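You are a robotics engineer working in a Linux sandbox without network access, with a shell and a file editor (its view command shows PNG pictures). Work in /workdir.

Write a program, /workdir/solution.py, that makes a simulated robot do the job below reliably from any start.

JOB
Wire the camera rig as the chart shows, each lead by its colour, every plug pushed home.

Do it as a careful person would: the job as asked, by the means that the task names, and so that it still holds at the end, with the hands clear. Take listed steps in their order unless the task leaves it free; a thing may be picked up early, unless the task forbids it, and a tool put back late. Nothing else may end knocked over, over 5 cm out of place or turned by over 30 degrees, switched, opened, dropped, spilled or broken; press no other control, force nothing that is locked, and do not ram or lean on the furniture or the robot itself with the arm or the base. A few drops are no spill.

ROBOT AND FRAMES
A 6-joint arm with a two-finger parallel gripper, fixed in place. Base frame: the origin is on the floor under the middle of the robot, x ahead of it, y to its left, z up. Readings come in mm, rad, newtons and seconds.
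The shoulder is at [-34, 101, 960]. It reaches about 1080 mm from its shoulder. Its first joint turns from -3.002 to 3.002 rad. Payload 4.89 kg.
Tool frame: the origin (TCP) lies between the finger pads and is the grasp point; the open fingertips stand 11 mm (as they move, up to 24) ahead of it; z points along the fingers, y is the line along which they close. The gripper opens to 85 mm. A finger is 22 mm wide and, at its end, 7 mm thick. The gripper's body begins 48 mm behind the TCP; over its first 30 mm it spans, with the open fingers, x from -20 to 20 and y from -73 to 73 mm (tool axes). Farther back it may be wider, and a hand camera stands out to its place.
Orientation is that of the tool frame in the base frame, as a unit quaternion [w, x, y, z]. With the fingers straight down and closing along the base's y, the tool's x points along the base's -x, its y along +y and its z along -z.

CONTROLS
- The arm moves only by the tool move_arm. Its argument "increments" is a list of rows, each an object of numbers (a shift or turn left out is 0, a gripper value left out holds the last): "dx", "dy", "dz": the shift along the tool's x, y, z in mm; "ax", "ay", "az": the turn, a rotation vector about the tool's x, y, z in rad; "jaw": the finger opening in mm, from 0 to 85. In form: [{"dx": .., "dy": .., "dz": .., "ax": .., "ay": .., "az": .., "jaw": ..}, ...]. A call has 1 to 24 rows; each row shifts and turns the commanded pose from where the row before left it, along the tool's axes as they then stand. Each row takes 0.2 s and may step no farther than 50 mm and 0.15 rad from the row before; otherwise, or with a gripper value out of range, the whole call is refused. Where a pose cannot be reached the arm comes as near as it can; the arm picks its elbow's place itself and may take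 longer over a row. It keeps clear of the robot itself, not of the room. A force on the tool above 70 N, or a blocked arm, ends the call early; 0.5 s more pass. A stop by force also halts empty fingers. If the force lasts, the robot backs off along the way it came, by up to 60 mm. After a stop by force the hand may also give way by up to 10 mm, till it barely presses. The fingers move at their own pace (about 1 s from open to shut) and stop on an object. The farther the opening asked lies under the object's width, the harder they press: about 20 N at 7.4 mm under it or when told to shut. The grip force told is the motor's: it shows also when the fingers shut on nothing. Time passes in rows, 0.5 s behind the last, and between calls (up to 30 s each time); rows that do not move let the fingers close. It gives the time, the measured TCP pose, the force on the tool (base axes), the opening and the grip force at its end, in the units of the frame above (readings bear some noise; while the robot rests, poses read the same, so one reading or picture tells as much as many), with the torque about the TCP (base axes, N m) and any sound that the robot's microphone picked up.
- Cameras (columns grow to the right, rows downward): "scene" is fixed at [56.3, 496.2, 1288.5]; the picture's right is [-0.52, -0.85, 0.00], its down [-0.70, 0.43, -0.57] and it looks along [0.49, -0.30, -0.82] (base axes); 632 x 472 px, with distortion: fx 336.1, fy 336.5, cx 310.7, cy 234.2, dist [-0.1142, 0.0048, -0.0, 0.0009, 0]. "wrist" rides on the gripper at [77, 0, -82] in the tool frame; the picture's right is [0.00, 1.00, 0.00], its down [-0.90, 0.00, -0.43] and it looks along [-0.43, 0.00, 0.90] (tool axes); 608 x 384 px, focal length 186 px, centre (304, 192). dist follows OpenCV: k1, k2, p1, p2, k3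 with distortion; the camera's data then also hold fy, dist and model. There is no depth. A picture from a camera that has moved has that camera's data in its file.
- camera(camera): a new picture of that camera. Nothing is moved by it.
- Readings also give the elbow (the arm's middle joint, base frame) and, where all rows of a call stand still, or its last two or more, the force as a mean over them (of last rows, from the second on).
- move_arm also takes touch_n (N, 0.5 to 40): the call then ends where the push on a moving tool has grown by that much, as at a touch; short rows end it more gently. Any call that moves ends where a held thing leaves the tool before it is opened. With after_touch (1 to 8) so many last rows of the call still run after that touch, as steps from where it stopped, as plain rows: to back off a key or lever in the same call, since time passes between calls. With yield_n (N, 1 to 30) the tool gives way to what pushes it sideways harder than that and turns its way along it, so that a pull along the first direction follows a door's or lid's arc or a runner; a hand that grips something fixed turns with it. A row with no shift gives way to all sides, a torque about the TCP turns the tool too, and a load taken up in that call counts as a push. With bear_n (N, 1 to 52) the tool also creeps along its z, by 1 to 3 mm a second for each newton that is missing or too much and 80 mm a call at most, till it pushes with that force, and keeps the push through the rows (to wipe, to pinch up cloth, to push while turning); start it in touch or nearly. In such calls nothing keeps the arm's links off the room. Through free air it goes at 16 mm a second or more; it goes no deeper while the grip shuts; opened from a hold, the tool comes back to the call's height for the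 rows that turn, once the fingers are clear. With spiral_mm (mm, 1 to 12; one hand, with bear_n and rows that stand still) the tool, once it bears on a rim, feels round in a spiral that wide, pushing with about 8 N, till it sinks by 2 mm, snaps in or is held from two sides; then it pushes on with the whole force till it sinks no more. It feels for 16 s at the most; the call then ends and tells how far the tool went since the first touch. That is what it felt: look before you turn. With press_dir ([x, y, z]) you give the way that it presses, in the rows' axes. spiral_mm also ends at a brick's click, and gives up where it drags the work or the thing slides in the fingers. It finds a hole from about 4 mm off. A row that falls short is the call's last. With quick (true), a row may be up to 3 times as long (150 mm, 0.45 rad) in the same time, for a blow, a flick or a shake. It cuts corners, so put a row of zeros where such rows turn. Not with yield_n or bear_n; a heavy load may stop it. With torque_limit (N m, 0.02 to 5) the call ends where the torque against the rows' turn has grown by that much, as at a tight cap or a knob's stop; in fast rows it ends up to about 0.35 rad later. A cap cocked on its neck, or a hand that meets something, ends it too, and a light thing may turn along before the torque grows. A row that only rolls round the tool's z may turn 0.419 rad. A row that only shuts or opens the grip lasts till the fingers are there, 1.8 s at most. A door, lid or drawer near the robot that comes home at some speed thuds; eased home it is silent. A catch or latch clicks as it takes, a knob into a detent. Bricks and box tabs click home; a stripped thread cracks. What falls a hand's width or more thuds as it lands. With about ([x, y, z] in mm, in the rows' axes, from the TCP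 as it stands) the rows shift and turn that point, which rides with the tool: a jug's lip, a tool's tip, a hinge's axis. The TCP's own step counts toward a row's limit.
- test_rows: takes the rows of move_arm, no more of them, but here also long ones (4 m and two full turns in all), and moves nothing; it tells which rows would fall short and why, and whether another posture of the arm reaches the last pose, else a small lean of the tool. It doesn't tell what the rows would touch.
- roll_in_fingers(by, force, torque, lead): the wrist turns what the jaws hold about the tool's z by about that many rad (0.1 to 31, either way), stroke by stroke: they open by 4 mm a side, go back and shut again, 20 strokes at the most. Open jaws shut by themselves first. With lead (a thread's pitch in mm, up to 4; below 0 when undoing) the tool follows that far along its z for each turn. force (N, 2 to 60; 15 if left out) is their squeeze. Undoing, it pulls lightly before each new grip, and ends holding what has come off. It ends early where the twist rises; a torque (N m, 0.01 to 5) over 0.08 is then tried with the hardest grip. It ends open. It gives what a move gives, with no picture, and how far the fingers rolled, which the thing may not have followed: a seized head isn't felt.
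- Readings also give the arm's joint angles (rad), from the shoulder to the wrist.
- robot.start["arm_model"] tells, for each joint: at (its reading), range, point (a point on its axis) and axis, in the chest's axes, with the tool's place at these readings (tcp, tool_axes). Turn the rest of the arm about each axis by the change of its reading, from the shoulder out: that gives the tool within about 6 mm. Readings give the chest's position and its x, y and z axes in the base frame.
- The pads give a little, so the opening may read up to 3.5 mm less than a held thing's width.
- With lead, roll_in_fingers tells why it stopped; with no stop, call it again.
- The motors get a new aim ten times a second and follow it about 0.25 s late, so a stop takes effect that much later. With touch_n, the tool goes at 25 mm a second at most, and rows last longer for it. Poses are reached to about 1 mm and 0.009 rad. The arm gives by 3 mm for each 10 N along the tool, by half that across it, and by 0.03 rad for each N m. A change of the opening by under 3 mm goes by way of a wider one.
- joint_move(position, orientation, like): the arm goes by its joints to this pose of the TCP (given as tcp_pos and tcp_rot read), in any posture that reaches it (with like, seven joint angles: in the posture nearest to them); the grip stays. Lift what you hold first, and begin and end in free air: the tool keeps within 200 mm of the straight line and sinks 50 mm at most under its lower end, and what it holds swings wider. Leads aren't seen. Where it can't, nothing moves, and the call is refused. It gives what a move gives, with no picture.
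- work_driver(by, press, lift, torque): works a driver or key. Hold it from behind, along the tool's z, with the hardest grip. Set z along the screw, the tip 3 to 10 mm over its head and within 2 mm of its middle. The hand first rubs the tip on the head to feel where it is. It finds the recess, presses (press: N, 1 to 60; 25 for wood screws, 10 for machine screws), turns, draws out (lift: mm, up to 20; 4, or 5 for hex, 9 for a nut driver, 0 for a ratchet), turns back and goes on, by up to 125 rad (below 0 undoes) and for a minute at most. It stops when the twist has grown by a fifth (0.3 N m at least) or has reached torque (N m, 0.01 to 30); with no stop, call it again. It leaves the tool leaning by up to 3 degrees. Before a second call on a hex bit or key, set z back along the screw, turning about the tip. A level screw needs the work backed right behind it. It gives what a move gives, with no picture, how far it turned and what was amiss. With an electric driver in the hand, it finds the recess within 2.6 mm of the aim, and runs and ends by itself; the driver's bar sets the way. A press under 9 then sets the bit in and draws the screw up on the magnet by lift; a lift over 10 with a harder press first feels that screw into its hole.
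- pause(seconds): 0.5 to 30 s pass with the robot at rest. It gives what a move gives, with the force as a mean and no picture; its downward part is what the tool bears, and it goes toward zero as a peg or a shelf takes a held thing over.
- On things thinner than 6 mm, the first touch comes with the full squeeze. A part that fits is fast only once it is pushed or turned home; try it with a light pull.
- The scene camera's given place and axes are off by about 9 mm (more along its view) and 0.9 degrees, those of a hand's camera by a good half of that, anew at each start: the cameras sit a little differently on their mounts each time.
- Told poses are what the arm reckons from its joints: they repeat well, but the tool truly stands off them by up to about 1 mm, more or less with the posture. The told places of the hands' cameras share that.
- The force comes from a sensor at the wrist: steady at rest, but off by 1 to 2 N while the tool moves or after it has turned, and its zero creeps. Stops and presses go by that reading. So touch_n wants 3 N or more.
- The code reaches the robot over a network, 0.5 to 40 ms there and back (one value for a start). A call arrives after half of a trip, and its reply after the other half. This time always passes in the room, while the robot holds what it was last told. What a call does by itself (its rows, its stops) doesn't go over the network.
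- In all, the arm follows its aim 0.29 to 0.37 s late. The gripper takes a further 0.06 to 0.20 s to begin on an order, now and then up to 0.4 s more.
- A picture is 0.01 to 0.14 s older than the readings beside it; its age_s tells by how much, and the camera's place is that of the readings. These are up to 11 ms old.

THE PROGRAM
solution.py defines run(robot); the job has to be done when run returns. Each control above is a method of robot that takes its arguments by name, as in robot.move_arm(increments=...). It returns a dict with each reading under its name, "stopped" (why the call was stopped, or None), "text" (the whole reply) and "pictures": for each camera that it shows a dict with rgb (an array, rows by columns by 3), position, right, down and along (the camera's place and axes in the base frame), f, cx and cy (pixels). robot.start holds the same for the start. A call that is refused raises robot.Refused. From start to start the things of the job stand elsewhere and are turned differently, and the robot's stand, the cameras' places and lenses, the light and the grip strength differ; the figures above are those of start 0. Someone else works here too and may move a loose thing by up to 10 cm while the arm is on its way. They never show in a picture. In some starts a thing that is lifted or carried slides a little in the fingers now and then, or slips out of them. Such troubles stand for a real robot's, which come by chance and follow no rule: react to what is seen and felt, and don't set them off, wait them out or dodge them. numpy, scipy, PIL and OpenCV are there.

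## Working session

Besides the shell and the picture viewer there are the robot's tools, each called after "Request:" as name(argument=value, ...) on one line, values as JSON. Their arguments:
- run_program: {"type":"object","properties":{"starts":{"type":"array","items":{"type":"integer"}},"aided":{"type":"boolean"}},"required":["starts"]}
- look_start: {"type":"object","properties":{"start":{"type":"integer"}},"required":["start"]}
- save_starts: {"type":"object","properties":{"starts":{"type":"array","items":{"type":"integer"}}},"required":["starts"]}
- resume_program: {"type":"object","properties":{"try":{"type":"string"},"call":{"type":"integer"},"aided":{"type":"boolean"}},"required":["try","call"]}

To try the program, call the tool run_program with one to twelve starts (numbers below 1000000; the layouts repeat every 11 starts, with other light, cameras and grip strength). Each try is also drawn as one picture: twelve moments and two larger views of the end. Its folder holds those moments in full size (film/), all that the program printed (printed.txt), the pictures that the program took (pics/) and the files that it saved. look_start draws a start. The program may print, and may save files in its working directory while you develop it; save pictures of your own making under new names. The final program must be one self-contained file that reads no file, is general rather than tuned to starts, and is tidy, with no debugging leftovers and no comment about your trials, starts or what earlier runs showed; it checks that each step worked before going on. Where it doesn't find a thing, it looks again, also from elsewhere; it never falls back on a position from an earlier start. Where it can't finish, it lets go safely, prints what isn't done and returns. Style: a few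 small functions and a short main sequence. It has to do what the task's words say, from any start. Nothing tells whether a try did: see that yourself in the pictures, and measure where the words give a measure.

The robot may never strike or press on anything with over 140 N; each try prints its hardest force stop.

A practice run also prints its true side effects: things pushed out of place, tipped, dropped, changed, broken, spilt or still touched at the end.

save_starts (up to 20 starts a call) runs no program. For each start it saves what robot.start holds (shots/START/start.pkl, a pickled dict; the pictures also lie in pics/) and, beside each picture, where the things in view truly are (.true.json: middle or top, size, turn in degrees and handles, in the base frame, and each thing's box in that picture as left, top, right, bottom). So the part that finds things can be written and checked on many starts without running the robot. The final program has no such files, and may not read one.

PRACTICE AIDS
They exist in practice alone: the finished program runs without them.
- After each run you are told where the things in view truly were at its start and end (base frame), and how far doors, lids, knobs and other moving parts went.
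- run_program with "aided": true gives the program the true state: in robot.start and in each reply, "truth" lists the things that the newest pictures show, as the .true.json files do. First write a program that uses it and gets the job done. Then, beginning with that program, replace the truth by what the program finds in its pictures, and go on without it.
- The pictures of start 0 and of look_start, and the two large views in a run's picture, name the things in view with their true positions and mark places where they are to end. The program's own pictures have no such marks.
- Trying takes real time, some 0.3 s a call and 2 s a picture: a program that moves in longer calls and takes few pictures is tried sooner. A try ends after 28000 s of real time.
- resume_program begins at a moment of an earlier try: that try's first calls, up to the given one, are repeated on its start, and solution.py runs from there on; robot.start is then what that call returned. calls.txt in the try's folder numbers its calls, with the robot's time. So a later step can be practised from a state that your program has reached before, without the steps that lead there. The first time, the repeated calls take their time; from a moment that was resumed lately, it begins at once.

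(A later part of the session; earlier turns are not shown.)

```bash
cd /workdir; cat src/c_rig.py src/d_scene.py
```

```text
# ---------------------------------------------------------------- finding the rig

def sharpen_corners(grey, corners):
    """Move the four sides of a bright quadrangle onto its edges."""
    along, out = np.linspace(0.2, 0.8, 7), np.arange(-2.5, 2.6, 0.25)
    lines = []
    for a, b in zip(corners, np.roll(corners, -1, 0)):
        normal = np.array([b[1] - a[1], a[0] - b[0]]) / (np.linalg.norm(b - a) + 1e-9)
        normal *= np.sign(normal @ (a - corners.mean(0)))
        profile = sample(grey, a + along[:, None, None] * (b - a) + out[:, None] * normal)
        fall = np.clip(-np.diff(profile, axis=1), 0, None) ** 2
        slope, offset = np.polyfit(along, fall @ (out[1:] - 0.125) / (fall.sum(1) + 1e-6), 1)
        lines.append(np.cross([*(a + offset * normal), 1], [*(b + (offset + slope) * normal), 1]))
    meets = np.cross(np.roll(lines, 1, 0), lines)
    return meets[:, :2] / (meets[:, 2:] + 1e-12)


def white_squares(view):
    """The sockets' white squares: their corners in the picture and in the room."""
    grey = view.rgb.min(2)
    smooth, window = cv2.GaussianBlur(grey, (0, 0), 0.8), np.ones((15, 15), np.uint8)
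    high, low = cv2.dilate(smooth, window), cv2.erode(smooth, window)
    bright = ((grey > (high + low) / 2) & (high > 1.6 * low + 10)).astype(np.uint8)
    found = []
    for outline in cv2.findContours(bright, cv2.RETR_LIST, cv2.CHAIN_APPROX_NONE)[0]:
        area, hull = -cv2.contourArea(outline, True), cv2.convexHull(outline)
        if not 60 < area < 4000 or len(hull) < 4:
            continue
        corners = cv2.approxPolyN(hull.astype(np.float32), 4).reshape(-1, 2)
        if len(corners) != 4 or area < 0.85 * cv2.contourArea(corners):
            continue
        corners = sharpen_corners(grey, sharpen_corners(grey, corners.astype(float)))
        if not np.all(view.rays(corners)[:, 2] < -0.2):
            continue
        unit = view.on_level(corners, view.place[2] - 1) - view.place
        sides = np.linalg.norm(unit - np.roll(unit, 1, 0), axis=1)
        diagonals = np.linalg.norm(unit[:2] - unit[2:], axis=1) / np.sqrt(2)
        if np.ptp([*sides, *diagonals]) < 0.13 * sides.mean():
            found.append((corners, view.place + unit * SQUARE / sides.mean()))
    return found


def guess_rig(view):
    """A first place (x, y, z, yaw) of the rig from one picture, or None."""
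    squares = white_squares(view)
    best, most = None, 6
    for pixels, room in squares:
        for z in room[0, 2] + np.array([-12, -6, 0, 6, 12]):
            hub, top = (np.array([view.on_level(p, level).mean(0) for p, _ in squares])
                        for level in (z, z + SOCKETS[6, 2]))
            start = view.on_level(pixels, z).mean(0)
            for end in hub:
                gaps = np.linalg.norm(end - start) / 50
                yaw = wrap(np.arctan2(*(end - start)[1::-1]) + np.pi / 2)
                if gaps < 2.5 or abs(gaps - round(gaps)) > 0.1 or abs(yaw) > 0.8:
                    continue
                for first in range(6 - round(gaps)):
                    places = (SOCKETS - SOCKETS[first]) @ turn(z=yaw).T + start
                    misses = [np.linalg.norm((hub if k < 6 else top) - place, axis=1).min()
                              for k, place in enumerate(places)]
                    score = np.clip(1.2 - np.array(misses) / 15, 0, 1).sum()
                    if score > most:
                        best, most = np.array([*places[:6].mean(0), yaw]), score
    return best


def matched_corners(view, rig, reach):
    """Pairs of a square's corners on the rig and in the picture."""
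    axes, pairs = turn(z=rig[3]), []
    for pixels, _ in white_squares(view):
        for socket in SOCKETS:
            local = (view.on_level(pixels, rig[2] + socket[2]) - rig[:3]) @ axes
            spread = local - local.mean(0)
            if np.linalg.norm(local.mean(0) - socket) < reach and np.abs(np.abs(spread[:, :2]) - 12).max() < 2.5:
                pairs += zip(socket + np.sign(spread) * [SQUARE / 2, SQUARE / 2, 0], pixels)
    return tuple(map(np.array, zip(*pairs))) if pairs else (np.zeros((0, 3)), np.zeros((0, 2)))


def fit_rig_and_mount(views, rig, mount):
    """Adjust the rig's place and the camera's seat on the hand to all the squares seen."""
    def misses(x):
        out = [x[4:7] / 30, x[7:] / 0.05]
        for view, (local, pixels) in zip(views, matches):
            view.remount(x[4:])
            out.append((view.pixels(local @ turn(z=x[3]).T + x[:3]) - pixels).ravel())
        return np.concatenate(out)

    x = np.concatenate([rig, mount])
    for reach in (22, 6):
        matches = [matched_corners(view, x[:4], reach) for view in views]
        x = least_squares(misses, x, loss="soft_l1", f_scale=0.4, x_scale=[1, 1, 1, 0.005] + [1] * 3 + [0.005] * 3).x
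        left = misses(x)
    good = sum(len(local) >= 12 for local, _ in matches) >= 4 and np.median(np.abs(left)) < 0.5
    print("cal", x.round(4), [len(m[0]) // 4 for m in matches], left.std())  # DEV
    return (x[:4], x[4:]) if good else None


def find_rig(arm):
    """Find the rig, then measure it and the camera's seat from several sides."""
    for x, y, z in ((620, 120, 1010), (680, 60, 980), (560, 200, 980), (600, -120, 1030), (600, 360, 1030)):
        arm.move([x, y, z, 0, 0], jaw=WIDE, rest=1)
        views = [arm.look()]
        rig = guess_rig(views[0])
        if rig is None:
            continue
        for offset in ([40, 0, 115, 1.2, 0], [40, 0, 115, -1.2, 0], [40, 0, 100, 0, -0.5],
                       [70, 0, 115, 0, 0.35], [60, 0, 115, 0, 0]):
            arm.move(np.add([*rig, 0], offset), rest=2)
            views.append(arm.look())
        fitted = fit_rig_and_mount(views, rig, arm.mount)
        if fitted:
            rig, arm.mount = fitted
            return rig, views
    return None, None


# ---------------------------------------------------------------- the table, the rig and the chart

class Scene:
    """Where the fixed things stand, and the colour cast of the light."""

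    def __init__(self, rig, views):
        self.place_rig(rig)
        self.table = rig[2] - HUB_HEIGHT
        whites = self.room((SOCKETS[:, None] + [[7, 7, 0], [-7, 7, 0], [7, -7, 0], [-7, -7, 0]]).reshape(-1, 3))
        white = np.nanmedian([[sample(v.rgb[..., c], v.pixels(whites), np.nan) for v in views]
                              for c in range(3)], axis=(1, 2))
        self.gain = (160 / white).astype(np.float32)
        self.front, self.middle = self.table_edges(views)
        self.wiring, self.plugged = None, {}
        self.landings, self.rests = ({colour: [] for colour in HUES} for _ in range(2))

    def place_rig(self, rig):
        self.origin, self.yaw, self.axes = rig[:3], rig[3], turn(z=rig[3])
        self.sockets = self.room(SOCKETS)

    def room(self, local):
        return np.asarray(local) @ self.axes.T + self.origin

    def local(self, points):
        return (np.asarray(points) - self.origin) @ self.axes

    def filled_sockets(self, colour):
        return [k for k in self.wiring[colour] if k in self.plugged]

    def empty_sockets(self, colour):
        return [k for k in self.wiring[colour] if k not in self.plugged]

    def table_edges(self, views):
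        """The x of the table's front edge and the y of its middle."""
        def steps(xs, ys, axis):
            grid = np.stack(np.broadcast_arrays(xs[:, None], ys[None], self.table), -1)
            total = 0
            for view in views:
                top = np.log(sample(view.rgb[..., 2], view.pixels(grid), np.nan) + 20)
                top = np.moveaxis(top, axis, 0)
                total = total + np.percentile(np.nan_to_num(top[6:] - top[:-6]), (35, 65), axis=1)
            return np.maximum(total[0], -total[1])

        xs = self.origin[0] + np.arange(-230.0, -70.0)
        front = xs[3 + np.argmax(steps(xs, self.origin[1] + np.arange(-400.0, 400.0, 8), 0))]
        ys = self.origin[1] + np.arange(-90.0, 90.0)
        xs = front + np.arange(20.0, 260.0, 6)
        both = steps(xs, ys + TABLE_HALF, 1) + steps(xs, ys - TABLE_HALF, 1)
        return front, ys[3 + np.argmax(both)]

    def chart_point(self, left, up):
        """A point on the chart's face, from the middle of its foot."""
        return np.stack(np.broadcast_arrays(self.front + CHART_FOOT + up * np.sin(CHART_LEAN), self.middle + left,
                                            self.table + up * np.cos(CHART_LEAN)), -1)

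    def edge_distance(self, points):
        return np.minimum(TABLE_DEPTH / 2 - np.abs(points[..., 0] - self.front - TABLE_DEPTH / 2),
                          TABLE_HALF - np.abs(points[..., 1] - self.middle))

    def inside(self, point):
        """The nearest point that is well away from the table's front and sides."""
        side = TABLE_HALF - 140
        return np.clip(point, [self.front + 180, self.middle - side, -np.inf], [np.inf, self.middle + side, np.inf])

    def rig_distance(self, points, boxes=None):
        boxes = RIG_BOXES if boxes is None else boxes
        local = self.local(points)[..., None, :]
        outside = np.maximum(boxes[:, 0] - local, local - boxes[:, 1])
        return (np.linalg.norm(np.maximum(outside, 0), axis=-1) + np.minimum(outside.max(-1), 0)).min(-1)

    def chart_distance(self, points):
        d = points - self.chart_point(0, 0)
        face = np.maximum(d[..., 2] * np.sin(CHART_LEAN) - d[..., 0] * np.cos(CHART_LEAN), -d[..., 0])
        outside = np.stack([face, np.abs(d[..., 1]) - CHART_HALF, d[..., 2] - CHART_TOP], -1)
        return np.linalg.norm(np.maximum(outside, 0), axis=-1) + np.minimum(outside.max(-1), 0)

    def before_chart(self, view, points, margin=0.0):
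        """Which of the points the chart doesn't hide."""
        sight = points + np.linspace(0.02, 1, 20)[:, None, None] * (view.place - points)
        return self.chart_distance(sight).min(0) > margin

    def surface(self, view, pixels, above=0.0):
        """Where the rays meet the table or the rig, raised by `above`, and which box they meet (-1: none)."""
        rays = view.rays(pixels)
        rays[..., 2] = np.minimum(rays[..., 2], -1e-3)
        depth = (self.table + above - view.place[2]) / rays[..., 2]
        which = np.full(depth.shape, -1)
        start, local = self.local(view.place - above * UP), rays @ self.axes + 1e-9
        for k, box in enumerate(RIG_BOXES):
            low, high = (box[0] - start) / local, (box[1] - start) / local
            enter, leave = np.minimum(low, high).max(-1), np.maximum(low, high).min(-1)
            nearer = (enter < leave) & (enter > 0) & (enter < depth)
            depth, which = np.where(nearer, enter, depth), np.where(nearer, k, which)
        return view.place + rays * depth[..., None], which


def hue_maps(rgb):
    """Hue in degrees, colourfulness and saturation of a white-balanced picture."""
    hue, saturation, _ = cv2.split(cv2.cvtColor(cv2.GaussianBlur(rgb, (0, 0), 0.7), cv2.COLOR_RGB2HSV))
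    return hue, np.ptp(rgb, axis=2), saturation


def hue_match(hue, colour):
    low, high = HUES[colour]
    return (hue - low) % 360 < high - low


def read_chart(scene, view):
    """For each colour, the numbers of its device socket and its hub socket; None if unclear."""
    grid = scene.chart_point(np.arange(200.0, -200.0, -1)[None], np.arange(60.0, 260.0)[:, None])
    pixels = view.pixels(grid).astype(np.float32)
    hue, chroma, saturation = hue_maps(cv2.remap(view.rgb * scene.gain, pixels, None, cv2.INTER_LINEAR))
    lines = {}
    for colour in HUES:
        mask = (hue_match(hue, colour) & (saturation > 0.24) & (chroma > 20)).astype(np.uint8)
        depth = cv2.GaussianBlur(mask * chroma, (0, 0), 3)
        peaks = np.argwhere((depth == cv2.dilate(depth, np.ones((21, 21)))) & (depth > 0.45 * depth.max()))
        pairs = [(a, b) for a in peaks for b in peaks if b[0] - a[0] > 90]
        if not pairs:
            return None
        lines[colour] = max(pairs, key=lambda pair: min(depth[tuple(end)] for end in pair))
    ends = np.array(list(lines.values()))
    if np.ptp(ends[..., 0], axis=0).max() > 20 or np.diff(np.sort(ends[..., 1], 0), axis=0).min() < 25:
        return None
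    ranks = ends[..., 1].argsort(0).argsort(0)
    return {colour: (int(6 + device), int(hub)) for colour, (hub, device) in zip(lines, ranks)}
```

```bash
cd /workdir; cat src/e_plugs.py src/dev.py
```

```text
# ---------------------------------------------------------------- seeing plugs

BODY_CORNERS = np.array([[x * (13 - a), y * (7 - b), z * (7 - c)] for x in (-1, 1) for y in (-1, 1)
                         for z in (-1, 1) for a, b, c in 0.9 * (1 - np.eye(3))])


class Plug:
    """A plug as seen: the middle of its body, its heading, how far the pin dips, its roll."""

    def __init__(self, colour, state, misfit=0.0):
        self.colour, self.state, self.misfit = colour, np.array(state, float), misfit
        self.place, self.heading = self.state[:3], wrap(self.state[3])
        self.dip, self.roll = self.state[4], wrap(4 * self.state[5]) / 4
        self.axes = turn(z=self.heading) @ turn(y=self.dip) @ turn(x=self.roll)

    def points(self, local):
        return np.asarray(local, float) @ self.axes.T + self.place

    def __repr__(self):  # DEV
        return "%s %s m%.3f" % (self.colour, np.r_[self.place, np.degrees([self.heading, self.dip, self.roll])].round(1), self.misfit)  # DEV


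def colour_maps(scene, view):
    """For each colour, how much of each pixel it covers (0 to 1)."""
    if not hasattr(view, "covers"):
        rgb = view.rgb * scene.gain
        hue, chroma, saturation = hue_maps(rgb)
        grid = np.stack(np.meshgrid(*(np.arange(0.0, n, 2) for n in hue.shape[::-1])), -1)
        housing = np.isin(scene.surface(view, grid)[1], (3, 4)).astype(np.uint8)
        housing = cv2.dilate(cv2.resize(housing, hue.shape[::-1]), np.ones((5, 5))) > 0
        soft_hue, _, soft_saturation = hue_maps(cv2.GaussianBlur(rgb, (0, 0), 1.0))
        brightness = cv2.GaussianBlur(rgb.max(2), (0, 0), 0.7)
        view.covers, view.dark, faint = {}, brightness < 42, np.clip(0.42 * brightness, 5, 16)
        for colour in HUES:
            match = hue_match(hue, colour) & (chroma > 0.4 * faint)
            if colour == "blue":
                match &= ~housing | (soft_hue + 30 * soft_saturation > 232.5)
            amount = cv2.GaussianBlur(np.where(match, chroma, 0), (0, 0), 0.5)
            strong = amount * (saturation > (0.45 if colour in ("red", "orange", "yellow") else 0.24))
            level = cv2.dilate(strong, cv2.getStructuringElement(cv2.MORPH_ELLIPSE, (5, 5)))
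            view.covers[colour] = np.clip(amount / np.maximum(level, faint), 0, 1) * (level > 0.8 * faint)
    return view.covers


def hull_depth(corners, pixels):
    """How far, in pixels, each pixel lies inside the convex hull of the corners."""
    hull = corners[cv2.convexHull(corners.astype(np.float32), returnPoints=False)[:, 0]]
    sides = np.roll(hull, -1, 0) - hull
    inward = np.column_stack([-sides[:, 1], sides[:, 0]]) / (np.linalg.norm(sides, axis=1, keepdims=True) + 1e-9)
    return (pixels @ inward.T - (hull * inward).sum(1)).min(1)


def rod_depth(view, ends, radii, pixels):
    """The same for a round, tapering rod."""
    a, b = view.pixels(ends)
    part = np.clip((pixels - a) @ (b - a) / ((b - a) @ (b - a) + 1e-9), 0, 1)
    radius = (radii[0] + part * (radii[1] - radii[0])) * view.f / ((ends[0] - view.place) @ view.axes[:, 2])
    return radius - np.linalg.norm(pixels - a - part[:, None] * (b - a), axis=1)


class Patch:
    """The pixels round a plug in one picture."""

    def __init__(self, scene, view, colour, place, radius=32):
        covers = colour_maps(scene, view)
        self.view, self.scale = view, view.f / max((place - view.place) @ view.axes[:, 2], 40)
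        u, v = view.pixels(place)
        reach = radius * self.scale * np.hypot(1, np.linalg.norm([u, v] - view.middle) / view.f)
        rows, columns = np.indices(view.dark.shape)
        hidden = view.dark | (sum(covers[c] for c in HUES if c != colour) > 0.4)
        use = (np.hypot(columns - u, rows - v) < reach) & (~hidden | (covers[colour] > 0.5))
        self.pixels = np.column_stack([columns[use], rows[use]]).astype(float)
        self.cover = np.clip(covers[colour][use] * 1.25 - 0.125, 0, 1)

    def misses(self, plug, blur):
        """The plug's outline, softened by `blur` mm, against the colour seen."""
        view, soft = self.view, max(0.35, blur * self.scale)
        depth = np.maximum(hull_depth(view.pixels(plug.points(BODY_CORNERS)), self.pixels),
                           rod_depth(view, plug.points([[-13, 0, 0], [-22, 0, 0]]), (3.8, 2.7), self.pixels))
        misses = 0.5 + 0.5 * np.tanh(depth / soft / 2) - self.cover
        pin = rod_depth(view, plug.points([[15, 0, 0], [22, 0, 0]]), (PIN_SPAN[plug.colour],) * 2, self.pixels)
        in_front = (view.place - plug.points([13, 0, 0])) @ plug.axes[:, 0] > 0
        return misses * (1 - in_front * np.clip(pin + 0.5, 0, 1) * (misses > 0)) / self.scale


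def fit_plug(patches, guess, slack, blurs=(1.5, 0.2)):
    """Fit a plug to the patches; `slack` is how far it may be off: ahead, aside, up, heading, dip, roll."""
    free = np.flatnonzero(slack)
    slack = np.asarray(slack, float)[free]

    def plug_at(x):
        change = np.zeros(6)
        change[free] = x * slack
        change[:3] = turn(z=guess.heading) @ change[:3]
        return Plug(guess.colour, guess.state + change)

    def misses(x, blur):
        return np.concatenate([patch.misses(plug_at(x), blur) for patch in patches] + [x])

    x = np.zeros(len(free))
    for blur in blurs:
        x = least_squares(lambda y: misses(y - 1, blur), x + 1, diff_step=0.004, max_nfev=14, ftol=1e-3).x - 1
    plug = plug_at(x)
    plug.misfit = np.sum(misses(x, blurs[-1]) ** 2) / len(patches) / 400
    return plug


def filled(scene, view, plug):
    """The share of a plug's body that shows its colour, not counting a cable across it."""
    pixels = view.pixels(plug.points([[x, y, 0] for x in (-9, -4.5, 0, 4.5, 9) for y in (-4, 0, 4)]))
    shown = {colour: sample(cover, pixels) > 0.5 for colour, cover in colour_maps(scene, view).items()}
    own = shown.pop(plug.colour)
    return own.sum() / max(np.sum(own | ~np.any(list(shown.values()), 0)), 11)


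def standing(scene, colour, socket, proud=0.0):
    return Plug(colour, [*scene.sockets[socket] + (13 + proud) * UP, scene.yaw, np.pi / 2, 0])


def thick_places(scene, view, colour):
    """Where a colour shows on the table in a patch as thick as a plug, the thickest first."""
    mask = (colour_maps(scene, view)[colour] > 0.5).astype(np.uint8)
    thickness = cv2.GaussianBlur(cv2.distanceTransform(mask, cv2.DIST_L2, 5), (0, 0), 1.0)
    peaks = np.argwhere((thickness == cv2.dilate(thickness, np.ones((5, 5)))) & (thickness > 1.4))
    peaks = peaks[np.argsort(-thickness[tuple(peaks.T)])]
    pixels = peaks[:, ::-1].astype(float)
    places, boxes = scene.surface(view, pixels, 7.0)
    radii = thickness[tuple(peaks.T)] * ((places - view.place) @ view.axes[:, 2]) / view.f
    good = (radii > 4.2) & (radii < 18) & (boxes < 1) & (scene.edge_distance(places) > -5)
    for socket in scene.filled_sockets(colour):
        good &= rod_depth(view, scene.sockets[socket] + [0 * UP, 35 * UP], (10, 10), pixels) < 0
    return places[good & scene.before_chart(view, places)]


def spot_plugs(scene, views, colour):
    """The loose plugs of a colour in pictures from above, taken as lying flat."""
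    sights = [(view, place) for view in views for place in thick_places(scene, view, colour)]
    plugs = []
    for view, place in sorted(sights, key=lambda s: (s[1] - s[0].place) @ s[0].axes[:, 2] // 40
                              + np.linalg.norm(s[1] - s[0].place) // 40):
        if any(np.linalg.norm(place - plug.place) < 13 for plug in plugs):
            continue
        patches = [Patch(scene, view, colour, place)]
        turned = [Plug(colour, [*place, heading, 0, 0]) for heading in np.arange(12) * np.pi / 6]
        turned.sort(key=lambda plug: np.sum(patches[0].misses(plug, 1.0) ** 2))
        fits = [fit_plug(patches, plug, [6, 6, 0, 0.5, 0, 0]) for plug in turned[:3]]
        plug = min(fits, key=lambda plug: plug.misfit)
        if filled(scene, view, plug) > 0.6 and all(np.linalg.norm(plug.place - p.place) > 11 for p in plugs):
            plugs.append(plug)
    return plugs


def lead_masks(scene, view):
    """For each colour, the pixels of the table that differ from its plain top by that hue."""
    grid = np.stack(np.meshgrid(*(np.arange(0.0, n, 2) for n in view.rgb.shape[1::-1])), -1)
    points, boxes = scene.surface(view, grid, 3.0)
    table = (boxes < 0) & (scene.edge_distance(points) > 10) & (np.abs(points - view.place)[..., 1] < 290)
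    table[table] = scene.before_chart(view, points[table], 16)
    table = (cv2.resize(table.astype(np.uint8), view.rgb.shape[1::-1]) > 0) & (view.rgb.max(2) > 35)
    rgb = view.rgb / np.median(view.rgb[table], 0) * 160 if table.any() else view.rgb
    hue, chroma, _ = hue_maps(cv2.GaussianBlur(rgb, (0, 0), 0.6))
    strong = table & (chroma > np.maximum(13, 0.5 * cv2.dilate(chroma, np.ones((5, 5)))))
    masks = {}
    for colour in HUES:
        _, labels, stats, _ = cv2.connectedComponentsWithStats((strong & hue_match(hue, colour)).astype(np.uint8))
        masks[colour] = ((labels > 0) & (stats[labels, cv2.CC_STAT_AREA] > 14)).astype(np.uint8)
    return masks


def cuts(view, masks):
    """For each colour, how many times the other leads cut across it in a picture."""
    def tone(mask, blur):
        weight = cv2.GaussianBlur(mask.astype(np.float32), (0, 0), blur)[..., None]
        return cv2.GaussianBlur(rgb * mask[..., None], (0, 0), blur) / (weight + 1e-6)

    rgb = cv2.GaussianBlur(view.rgb, (0, 0), 0.5)
    rgb -= 0.5 * rgb.mean(2, keepdims=True)
    near = [cv2.dilate(mask, np.ones((7, 7))) > 0 for mask in masks.values()]
    gaps = [np.where(zone, np.linalg.norm(rgb - tone(mask, 5), axis=2), 1e3) for zone, mask in zip(near, masks.values())]
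    nearest = np.argmin([1.25 * np.linalg.norm(rgb - tone(sum(near) == 0, 8), axis=2), *gaps], 0)
    counts = {}
    for k, colour in enumerate(masks, 1):
        _, pieces, stats, _ = cv2.connectedComponentsWithStats(np.uint8(nearest == k))
        own = (pieces > 0) & (stats[pieces, cv2.CC_STAT_AREA] > 12)
        bridges = cv2.dilate(np.uint8(nearest > 0), np.ones((3, 3))) & cv2.dilate(np.uint8(own), np.ones((13, 13)))
        counts[colour] = len(set(pieces[own])) - len(set(cv2.connectedComponents(bridges)[1][own]))
    return counts


class Leads:
    """The leads as seen from above: points on each, its loose plugs, and how often other leads lie across it."""

    def __init__(self, scene, views):
        self.scene, self.views = scene, views
        self.points, self.plugs, self.covered = {}, {}, {}
        masks = [lead_masks(scene, view) for view in views]
        counts = [cuts(view, mask) for view, mask in zip(views, masks)]
        for colour in HUES:
            self.points[colour] = np.vstack([view.on_level(np.argwhere(mask[colour])[:, ::-1], scene.table + 3)
                                             for view, mask in zip(views, masks)])
            self.plugs[colour] = spot_plugs(scene, views, colour) if scene.empty_sockets(colour) else []
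            fullest = np.argsort([mask[colour].sum() for mask in masks])[-2:]
            self.covered[colour] = min(counts[k][colour] for k in fullest)

    def space(self, colour, plug=None):
        """A function that tells the free space at places, once that lead, or only that plug of it, is gone."""
        def staying(points, other):
            points = np.reshape(points, (-1, 3))
            if other == colour and plug:
                x, y, _ = ((points - plug.place) @ turn(z=plug.heading)).T
                return points[(np.abs(x + 25) > 55) | (np.abs(y) > 13 + np.clip(-0.3 * (x + 20), 0, None)), :2]
            return points[:0 if other == colour else None, :2]

        outline = [[x, y, 0] for x in (-12, 0, 12) for y in (-7, 7)] + [[25, 0, 0]]
        cables = cKDTree(np.vstack([SHOULDER[:2], *(staying(self.points[c], c) for c in HUES)]))
        plugs = cKDTree(np.vstack([SHOULDER[:2], *(staying([p.points(outline) for p in self.plugs[c]], c) for c in HUES)]))
        scene = self.scene
        return lambda places: np.min([cables.query(places[..., :2])[0], 0.7 * plugs.query(places[..., :2])[0] - 5,
                                      scene.edge_distance(places) - 10, scene.rig_distance(places) - 15,
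                                      scene.chart_distance(places) - 15], 0)


def crowding(scene, views, plug, along, heights):
    """How much of the room for the fingers beside a plug is taken, at those heights from its middle."""
    spots = np.array([[x, side * y, z] for x in np.arange(*along, 1.5) for side in (-1, 1)
                      for y in np.arange(11.5, 20, 1.5) for z in heights])
    spots = plug.place + spots @ turn(z=plug.heading).T
    taken = [np.min([sample(colour_maps(scene, view)[colour], view.pixels(spots)) for view in views], 0)
             for colour in HUES]
    return np.mean(np.max(taken, 0) > 0.6)


def blade_on_edge(hold, views):
    """Whether the held plug's blade stands across the line of the jaws, by where its edges show."""
    def edges(view, y):
        spots = [[x, side * (y + out), 0] for x in (16, 17.5, 19, 20.5) for side in (-1, 1) for out in (-1.1, 1.1)]
        shades = np.log(sample(view.rgb.mean(2), hold.view.pixels(hold.seen.points(spots))) + 12).reshape(4, 2, 2)
        return np.abs(np.diff(shades, axis=2).mean(0)).min()

    print("   blade", *("%.2f/%.2f" % (edges(view, 2.3), edges(view, 6.1)) for view in views))  # DEV
    return sum(edges(view, 2.3) - edges(view, 6.1) for view in views) > 0


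_run = run
def run(robot):
    import pickle, sys, io, builtins, traceback
    def slim(r): return dict(r, pictures={c: {k: v for k, v in p.items() if k != "rgb"} for c, p in r.get("pictures", {}).items()})
    class Rec:
        def __init__(s):
            s.start = robot.start; s.Refused = robot.Refused; s.log = [("start", {}, slim(robot.start))]
        def __getattr__(s, name):
            def call(**kw):
                r = getattr(robot, name)(**kw)
                s.log.append((name, kw, slim(r)))
                if r.get("stopped") and "it sank" not in r["stopped"]: print("   [%d] STOP %s" % (len(s.log) - 1, r["stopped"][:110]))
                if r.get("heard") and r.get("heard") != "snap": print("   [%d] HEARD %s" % (len(s.log) - 1, r["heard"]))
                if "short" in r.get("text", ""): print("   [%d] SHORT %s" % (len(s.log) - 1, [l[:150] for l in r["text"].split("\n") if "short" in l]))
                return r
            return call
    global REC, print
    REC = Rec()
    out = open("log.txt", "w")
    print = lambda *a: (builtins.print(*a, file=out, flush=True), builtins.print(*a) if str(a[0])[:3] in ("Not", "All") else None)
    try:
        _run(REC)
    except Exception:
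        print(traceback.format_exc()); raise
    finally:
        pickle.dump(REC.log, open("rec.pkl", "wb"))
```

```bash
cd /workdir; cat src/f_plan.py
```

```text
# ---------------------------------------------------------------- reach and clearance

def arm_links(pose):
    """The wrist's and the forearm's joints at a pose, or None where the arm can't take it."""
    axes = tool_axes(pose)
    wrist = pose[:3] - 242.1 * axes[:, 2]
    x, y, z = wrist - SHOULDER
    if np.hypot(x, y) < 290:
        return None
    pan = np.arctan2(y, x) - np.arcsin(134 / np.hypot(x, y))
    tip, swing, spin = Rotation.from_matrix(turn(z=pose[3] - pan) @ turn(y=pose[4])).as_euler("YXZ")
    link = 100 * (np.cos(tip) * flat(pan) - np.sin(tip) * UP)
    out, up = (wrist - link - SHOULDER) @ flat(pan), z - link[2]
    if not 260 < np.hypot(out, up) < 800 or abs(spin) > 2.96 or abs(pose[3] - pan - spin) > 2 or abs(swing) > 1.25:
        return None
    bend = np.arccos((out ** 2 + up ** 2 - 425 ** 2 - 392 ** 2) / (2 * 425 * 392))
    lift = np.arctan2(out, up) - np.arctan2(392 * np.sin(bend), 425 + 392 * np.cos(bend))
    if not -1.0 < lift + bend - tip < 4.6:
        return None
    elbow = SHOULDER + 425 * (np.sin(lift) * flat(pan) + np.cos(lift) * UP)
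    forearm = wrist - link - 127 * flat(pan + np.pi / 2)
    return np.array([wrist - link, forearm, 0.75 * forearm + 0.25 * elbow, (forearm + elbow) / 2])


def hand_balls(opening):
    """Balls (x, y, z, radius) in the tool frame that fill the hand; the first twelve are the fingers."""
    half = opening / 2
    fingers = [[x, side * (half + 3.5), z, 4] for x in (-7.5, 7.5) for side in (-1, 1) for z in (20, 5, -10)]
    links = [[0, side * y, z, r] for side in (-1, 1)
             for y, z, r in ((half + 14, -26, 16), (half / 2 + 34, -48, 17), (46, -72, 22))]
    body = [[0, 0, -64, 24], [0, 0, -100, 40], [0, 0, -140, 42], [0, 0, -190, 46], [0, 0, -242, 64]]
    fittings = [[86, 0, -92, 28], [55, 0, -112, 22], [-41, 0, -93, 18], [-41, 13, -111, 14], [-41, -13, -111, 14]]
    return np.array(fingers + links + body + fittings, float)


def clearance(scene, pose, opening, cables=0.0):
    """The least gap between the robot and the fixed things; below zero where the pose won't do.

    Plugs in their sockets count as fixed, with `cables` mm of their cables, which arch towards the other row.
    """
    links, balls = arm_links(pose), hand_balls(opening)
    places, radii = balls[:, :3] @ tool_axes(pose).T + pose[:3], balls[:, 3]
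    if links is not None:
        places, radii = np.vstack([places, links]), np.concatenate([radii, [64, 60, 48, 48]])
    posts = [[SOCKETS[k] - [8 + cables * (k > 5), 8, 0], SOCKETS[k] + [8 + cables * (k < 6), 8, 38 + cables]]
             for k in scene.plugged]
    gaps = np.minimum(scene.rig_distance(places, np.array([*RIG_BOXES, *posts])),
                      np.minimum(scene.chart_distance(places), scene.front + TABLE_DEPTH - places[:, 0]) - 10)
    gaps[12:] = np.minimum(gaps[12:], places[12:, 2] - scene.table)
    return min((gaps - radii).min(), -1 if links is None else np.inf)


def with_yaws(pose):
    """The same pose with each winding of the wrist."""
    return [np.array([*pose[:3], wrap(pose[3]) + k * 2 * np.pi, pose[4]]) for k in (0, -1, 1)]


def best_winding(scene, pose, opening, cables=0.0):
    """The pose, wound so that the wrist can take it, and its clearance."""
    return max(((p, clearance(scene, p, opening, cables)) for p in with_yaws(pose)), key=lambda pair: pair[1])


def raised(pose, by):
    return np.asarray(pose, float) + [0, 0, by, 0, 0]


def moved(pose, by, heading):
    return pose + [*by * flat(heading), 0, 0]


def least_gap(scene, way, opening):
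    return min(clearance(scene, pose, opening, 35) for pose in between(way, 35))


def route(scene, start, goal, opening, height):
    """Poses that lead up from the start, across at least that high over the table, and down to the goal."""
    ways = []
    for extra in (0, 50, 110):
        z = max(start[2], goal[2], scene.table + height) + extra
        first, last = raised(start, z - start[2]), raised(goal, z - goal[2])
        upright = [np.array([*first[:4], 0]), np.array([*last[:4], 0])]
        nearer = [p - [70, 0, 0, 0, 0] for p in upright]
        front = [np.array([min(p[0], scene.origin[0] + 40), *p[1:]]) for p in upright]
        home = np.array([scene.origin[0], (first[1] + last[1]) / 2, z, (first[3] + last[3]) / 2, 0])
        ways += [[first, *via, last] for via in ([], upright[:1], upright[1:], upright, nearer, [home], front)]
    enough = min(10, *(clearance(scene, pose, opening, 35) for pose in ways[0])) - 0.5
    gaps = []
    for way in ways:
        gaps.append(least_gap(scene, way, opening))
        if gaps[-1] > max(enough, 0):
            break
    return [*ways[np.argmax(gaps)], goal]


def travel(arm, scene, goal, opening, height):
    """Take the empty hand to a pose, over the rig's cables where it has to cross them."""
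    goal = best_winding(scene, np.array(goal, float), opening)[0]
    if scene.rig_distance(np.linspace(arm.place, goal[:3], 20) * [1, 1, 0] + scene.table * UP).min() < 40:
        height = max(height, 185)
    arm.move(*route(scene, arm.pose, goal, opening, height), jaw=opening, rest=1)


def carry(arm, scene, lift, *poses, **options):
    """Lift what is held, and go through the poses: straight, or else round what is in the way."""
    way = [raised(arm.pose, lift)]
    for pose in poses:
        way += [pose] if least_gap(scene, [way[-1], pose], AJAR) > 0 else route(scene, way[-1], pose, AJAR, 0)
    arm.move(*way, **options)


class Hold:
    """How a plug sits in the fingers."""

    def __init__(self, plug, place, axes, view=None):
        self.colour, self.seen, self.view = plug.colour, plug, view
        self.on_edge = self.home = None
        self.measure(plug, place, axes)

    def measure(self, plug, place, axes):
        self.place, pin = axes.T @ (plug.place - place) * [1, 0, 1], axes.T @ plug.axes[:, 0] * [1, 0, 1]
        self.reversed = pin[0] < 0
        self.lean = np.arctan2(pin[2], abs(pin[0])) * (-1 if self.reversed else 1)
        self.tip = self.place + (13 + PIN_LENGTH[plug.colour]) * pin / np.linalg.norm(pin)

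    def lying(self, place, heading):
        """The tool pose at which the plug lies level there."""
        pose = np.array([0, 0, 0, heading + (0 if self.reversed else np.pi), self.lean])
        pose[:3] = place - tool_axes(pose) @ self.place
        return pose

    def upright(self, tip, yaw):
        """The tool pose at which the plug points down with its tip there."""
        pose = np.array([0, 0, 0, yaw, self.lean - np.pi / 2])
        pose[:3] = tip - tool_axes(pose) @ self.tip
        return pose


def finger_drop(lean):
    """How far the fingers reach below the tool's origin."""
    return FINGER_REACH * np.cos(lean) + FINGER_HALF * np.sin(abs(lean))


def grip_pose(plug, lean, reverse=False, under=4.5):
    """The tool pose with the finger ends behind the body's front and that far under its middle."""
    angle = lean + plug.dip
    ahead = 9 - FINGER_REACH * np.sin(angle) - FINGER_HALF * np.cos(angle) if lean else -1.0
    place = plug.place + ahead * flat(plug.heading)
    place[2] += finger_drop(lean) - under
    return np.array([*place, plug.heading + (0 if reverse else np.pi), lean])


def entry_yaw(scene, hold, socket, on_edge, wish=0.0):
    """The best yaw of the hand for pushing the held plug into a socket, and the clearance there."""
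    turns = np.arange(-6, 7) * np.pi / 8
    if hold.colour in BLADED:
        turns = np.array([-np.pi / 2, np.pi / 2] if on_edge else [0.0])
    home = scene.sockets[socket] - (PIN_LENGTH[hold.colour] - 4) * UP

    def gaps(yaw):
        return [clearance(scene, hold.upright(home, yaw), AJAR, cables) for cables in (0, 35)]

    def merit(yaw):
        hard, soft = gaps(yaw)
        return 5 * min(hard, 5) + min(soft, 5) - 4 * abs(yaw - wish)

    yaw = max(scene.yaw + turns, key=merit)
    return yaw, gaps(yaw)[0]


def tilt_for(scene, plug):
    """A lean of the hand at which it can grip the plug and also push it into its next socket, or None."""
    socket = scene.empty_sockets(plug.colour)[0]
    for lean in (1.05, 0.92, 0.8):
        pose, gap = best_winding(scene, grip_pose(plug, lean), AJAR, 25)
        if gap > 6 and clearance(scene, raised(pose, 70), AJAR) > 0:
            hold = Hold(plug, pose[:3], tool_axes(pose))
            if all(entry_yaw(scene, hold, socket, on_edge)[1] > 1 for on_edge in {True, plug.colour not in BLADED}):
                return lean
    return None


def table_spots(scene):
    xs, ys = np.arange(40.0, 350, 12), np.arange(-500.0, 501, 12)
    return np.array([[scene.front + x, scene.middle + y, scene.table + 7] for x in xs for y in ys])


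def resting_places(scene, leads, plug):
    """The plug as it could be laid on free parts of the table, the best first; headings count on from its own."""
    space, spots = leads.space(plug.colour, plug), table_spots(scene)
    spots = spots[space(spots) > 10]
    choices = []
    for change in np.arange(-9, 10) * 0.3:
        way = flat(plug.heading + change)
        merit = np.min([space(spots + 12 * way) + 4, space(spots - 5 * way), space(spots - 25 * way) + 4,
                        np.full(len(spots), 30)], 0)
        merit -= 0.05 * np.linalg.norm(spots - plug.place, axis=1) + 4 * abs(change)
        merit += 0.2 * np.minimum(scene.edge_distance(spots), 80)
        for socket in scene.filled_sockets(plug.colour):
            tail = spots - 45 * way - scene.sockets[socket]
            length = np.linalg.norm(tail[:, :2], axis=1)
            merit -= np.clip(length - 255, 0, None) + 20 * np.clip(-0.2 - tail @ way / length, 0, None)
        for earlier in scene.rests[plug.colour]:
            merit -= 0.3 * np.clip(50 - np.linalg.norm(spots - earlier, axis=1), 0, None)
        choices += [(merit[k], spots[k], change) for k in np.argsort(-merit)[:150]]
    choices.sort(key=lambda choice: -choice[0])
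    return (Plug(plug.colour, [*place, plug.heading + change, 0, 0]) for _, place, change in choices)


def plan_shift(scene, leads, plug):
    """How to take a plug from above and where to lay it: reversed or not, the plug laid, the yaw and the lean."""
    for reverse in (False, True):
        pose, gap = best_winding(scene, grip_pose(plug, 0, reverse), AJAR, 20)
        for laid in resting_places(scene, leads, plug) if gap > 1 else ():
            change = laid.state[3] - plug.heading
            above = np.array([*laid.place + 20 * UP, pose[3] + change, 0])
            if (abs(change) > 0.8 or not reverse) and clearance(scene, above, AJAR, 35) > 8:
                lean = tilt_for(scene, laid)
                leaning = (np.array([*grip_pose(laid, tilt)[:3], above[3], tilt]) for tilt in np.linspace(0, lean or 0, 5))
                if lean and (reverse or all(clearance(scene, tilted, AJAR, 25) > 6 for tilted in leaning)):
                    return reverse, laid, above[3], lean
    return None


def hemmed_in(scene, plug, ahead=0):
    """Whether the fixed things leave the hand no room to come down on a plug, or that far ahead of it."""
    poses = (moved(grip_pose(plug, 0, reverse), ahead, plug.heading) for reverse in (False, True))
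    return bool(max(best_winding(scene, pose, AJAR)[1] for pose in poses) < 1)


def way_in(scene, views, plug):
    """How far ahead of a plug the fingers have room to come down, to slide along it from there."""
    def cost(ahead):
        high, low = (crowding(scene, views, plug, (ahead - 12, ahead + 11), heights) for heights in ((1, 5), (-5,)))
        return high + (0.5 * low + 0.0015 * abs(ahead) + hemmed_in(scene, plug, ahead)) * (ahead != 0)

    return min(range(-40, 41, 8), key=cost)


def landing_place(scene, leads, colour):
    """Where a lead's second plug can lie while the first goes into its device: a merit and the place."""
    def over(value, limit):
        return np.clip(value - limit, 0, None)

    spots = table_spots(scene)
    local, away = scene.local(spots), spots - scene.sockets[scene.wiring[colour][0]]
    merit = np.minimum(leads.space(colour)(spots), 50)
    merit -= over(np.abs(np.linalg.norm(away[:, :2], axis=1) - 285), 25) + over(290, np.abs(local[:, 1]))
    merit -= over(120, scene.chart_distance(spots + 70 * UP)) + over(np.hypot(spots[:, 0], spots[:, 1]), 900)
    merit -= 0.15 * np.abs(local[:, 0] - 60) + 0.01 * over(110, scene.edge_distance(spots)) ** 2
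    for earlier in scene.landings[colour]:
        merit -= 0.4 * over(100, np.linalg.norm(spots - earlier, axis=1))
    return merit.max(), spots[merit.argmax()]


def aloft(scene, place, height, yaw, lean):
    """A pose that high over the table and within reach, for a cable to hang down over a place."""
    outward = np.arctan2(place[1], place[0])
    for nearer in (*sorted(range(-100, 200, 20), key=abs), 0):
        for part in (0, 0.3, 0.6, 1):
            turned = yaw + part * (outward - yaw)
            pose = np.array([*place + (scene.table + height - place[2]) * UP, turned, lean])
            pose[:3] -= nearer * flat(outward) + 52 * flat(turned) * bool(lean)
            if arm_links(pose) is not None:
                return pose
    return pose


def cable_places(scene, leads, colour):
    """Places where a lead's cable could be taken from above, with its heading there, the best first."""
    view = leads.views[len(leads.views) // 2]
    seen = {}
    for other in HUES:
        points, boxes = scene.surface(view, np.argwhere(colour_maps(scene, view)[other] > 0.6)[:, ::-1].astype(float), 3)
        on_rig = (boxes >= 0) & ((other != "blue") | (boxes < 3)) & scene.before_chart(view, points)
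        seen[other] = np.vstack([leads.points[other], points[on_rig]])
    own, others = seen.pop(colour), np.vstack(list(seen.values()))
    plugs = np.vstack([SHOULDER, *(thick_places(scene, view, colour) for view in leads.views)])
    choices = []
    for place in own[::max(1, len(own) // 250)]:
        near = own[np.linalg.norm(own - place, axis=1) < 13]
        spread, axes = np.linalg.eigh(np.cov(near[:, :2].T, ddof=0))
        if spread[0] < 16 and spread[1] > 30:
            place, heading = near.mean(0), np.arctan2(axes[1, 1], axes[0, 1])
            mine, theirs = (np.abs((points - place) @ turn(z=heading)) for points in (own, others))
            taken = np.sum((mine[:, 0] < 15) & (np.abs(mine[:, 1] - 14) < 8)) + np.sum((theirs[:, :2] < [15, 22]).all(1))
            from_plug = np.linalg.norm(plugs - place, axis=1).min()
            cost = taken + 3 * max(spread[0] - 5, 0) + 0.1 * (place[2] - scene.table)
            choices.append((cost + 0.05 * min(abs(from_plug - 55), 120) + 3 * max(30 - from_plug, 0), place, heading))
    return [(place, heading) for _, place, heading in sorted(choices, key=lambda choice: choice[0])]


def free_stretch(scene, leads, colour):
    """The two ends of the freest stretch of the table, 170 mm long."""
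    spots = table_spots(scene)
    space = leads.space(colour)
    spots = spots[(space(spots) > 25) & (spots[:, 0] < 820)]
    lines = np.array([np.linspace(spots + 170 * flat(angle), spots, 4) for angle in np.arange(-3, 4) * np.pi / 6])
    lines = lines.transpose(0, 2, 1, 3).reshape(-1, 4, 3)
    return lines[np.argmax(np.minimum(space(lines), 70) @ [1, 0.3, 0.3, 1] + space(lines).min(1))][[0, -1]]
```

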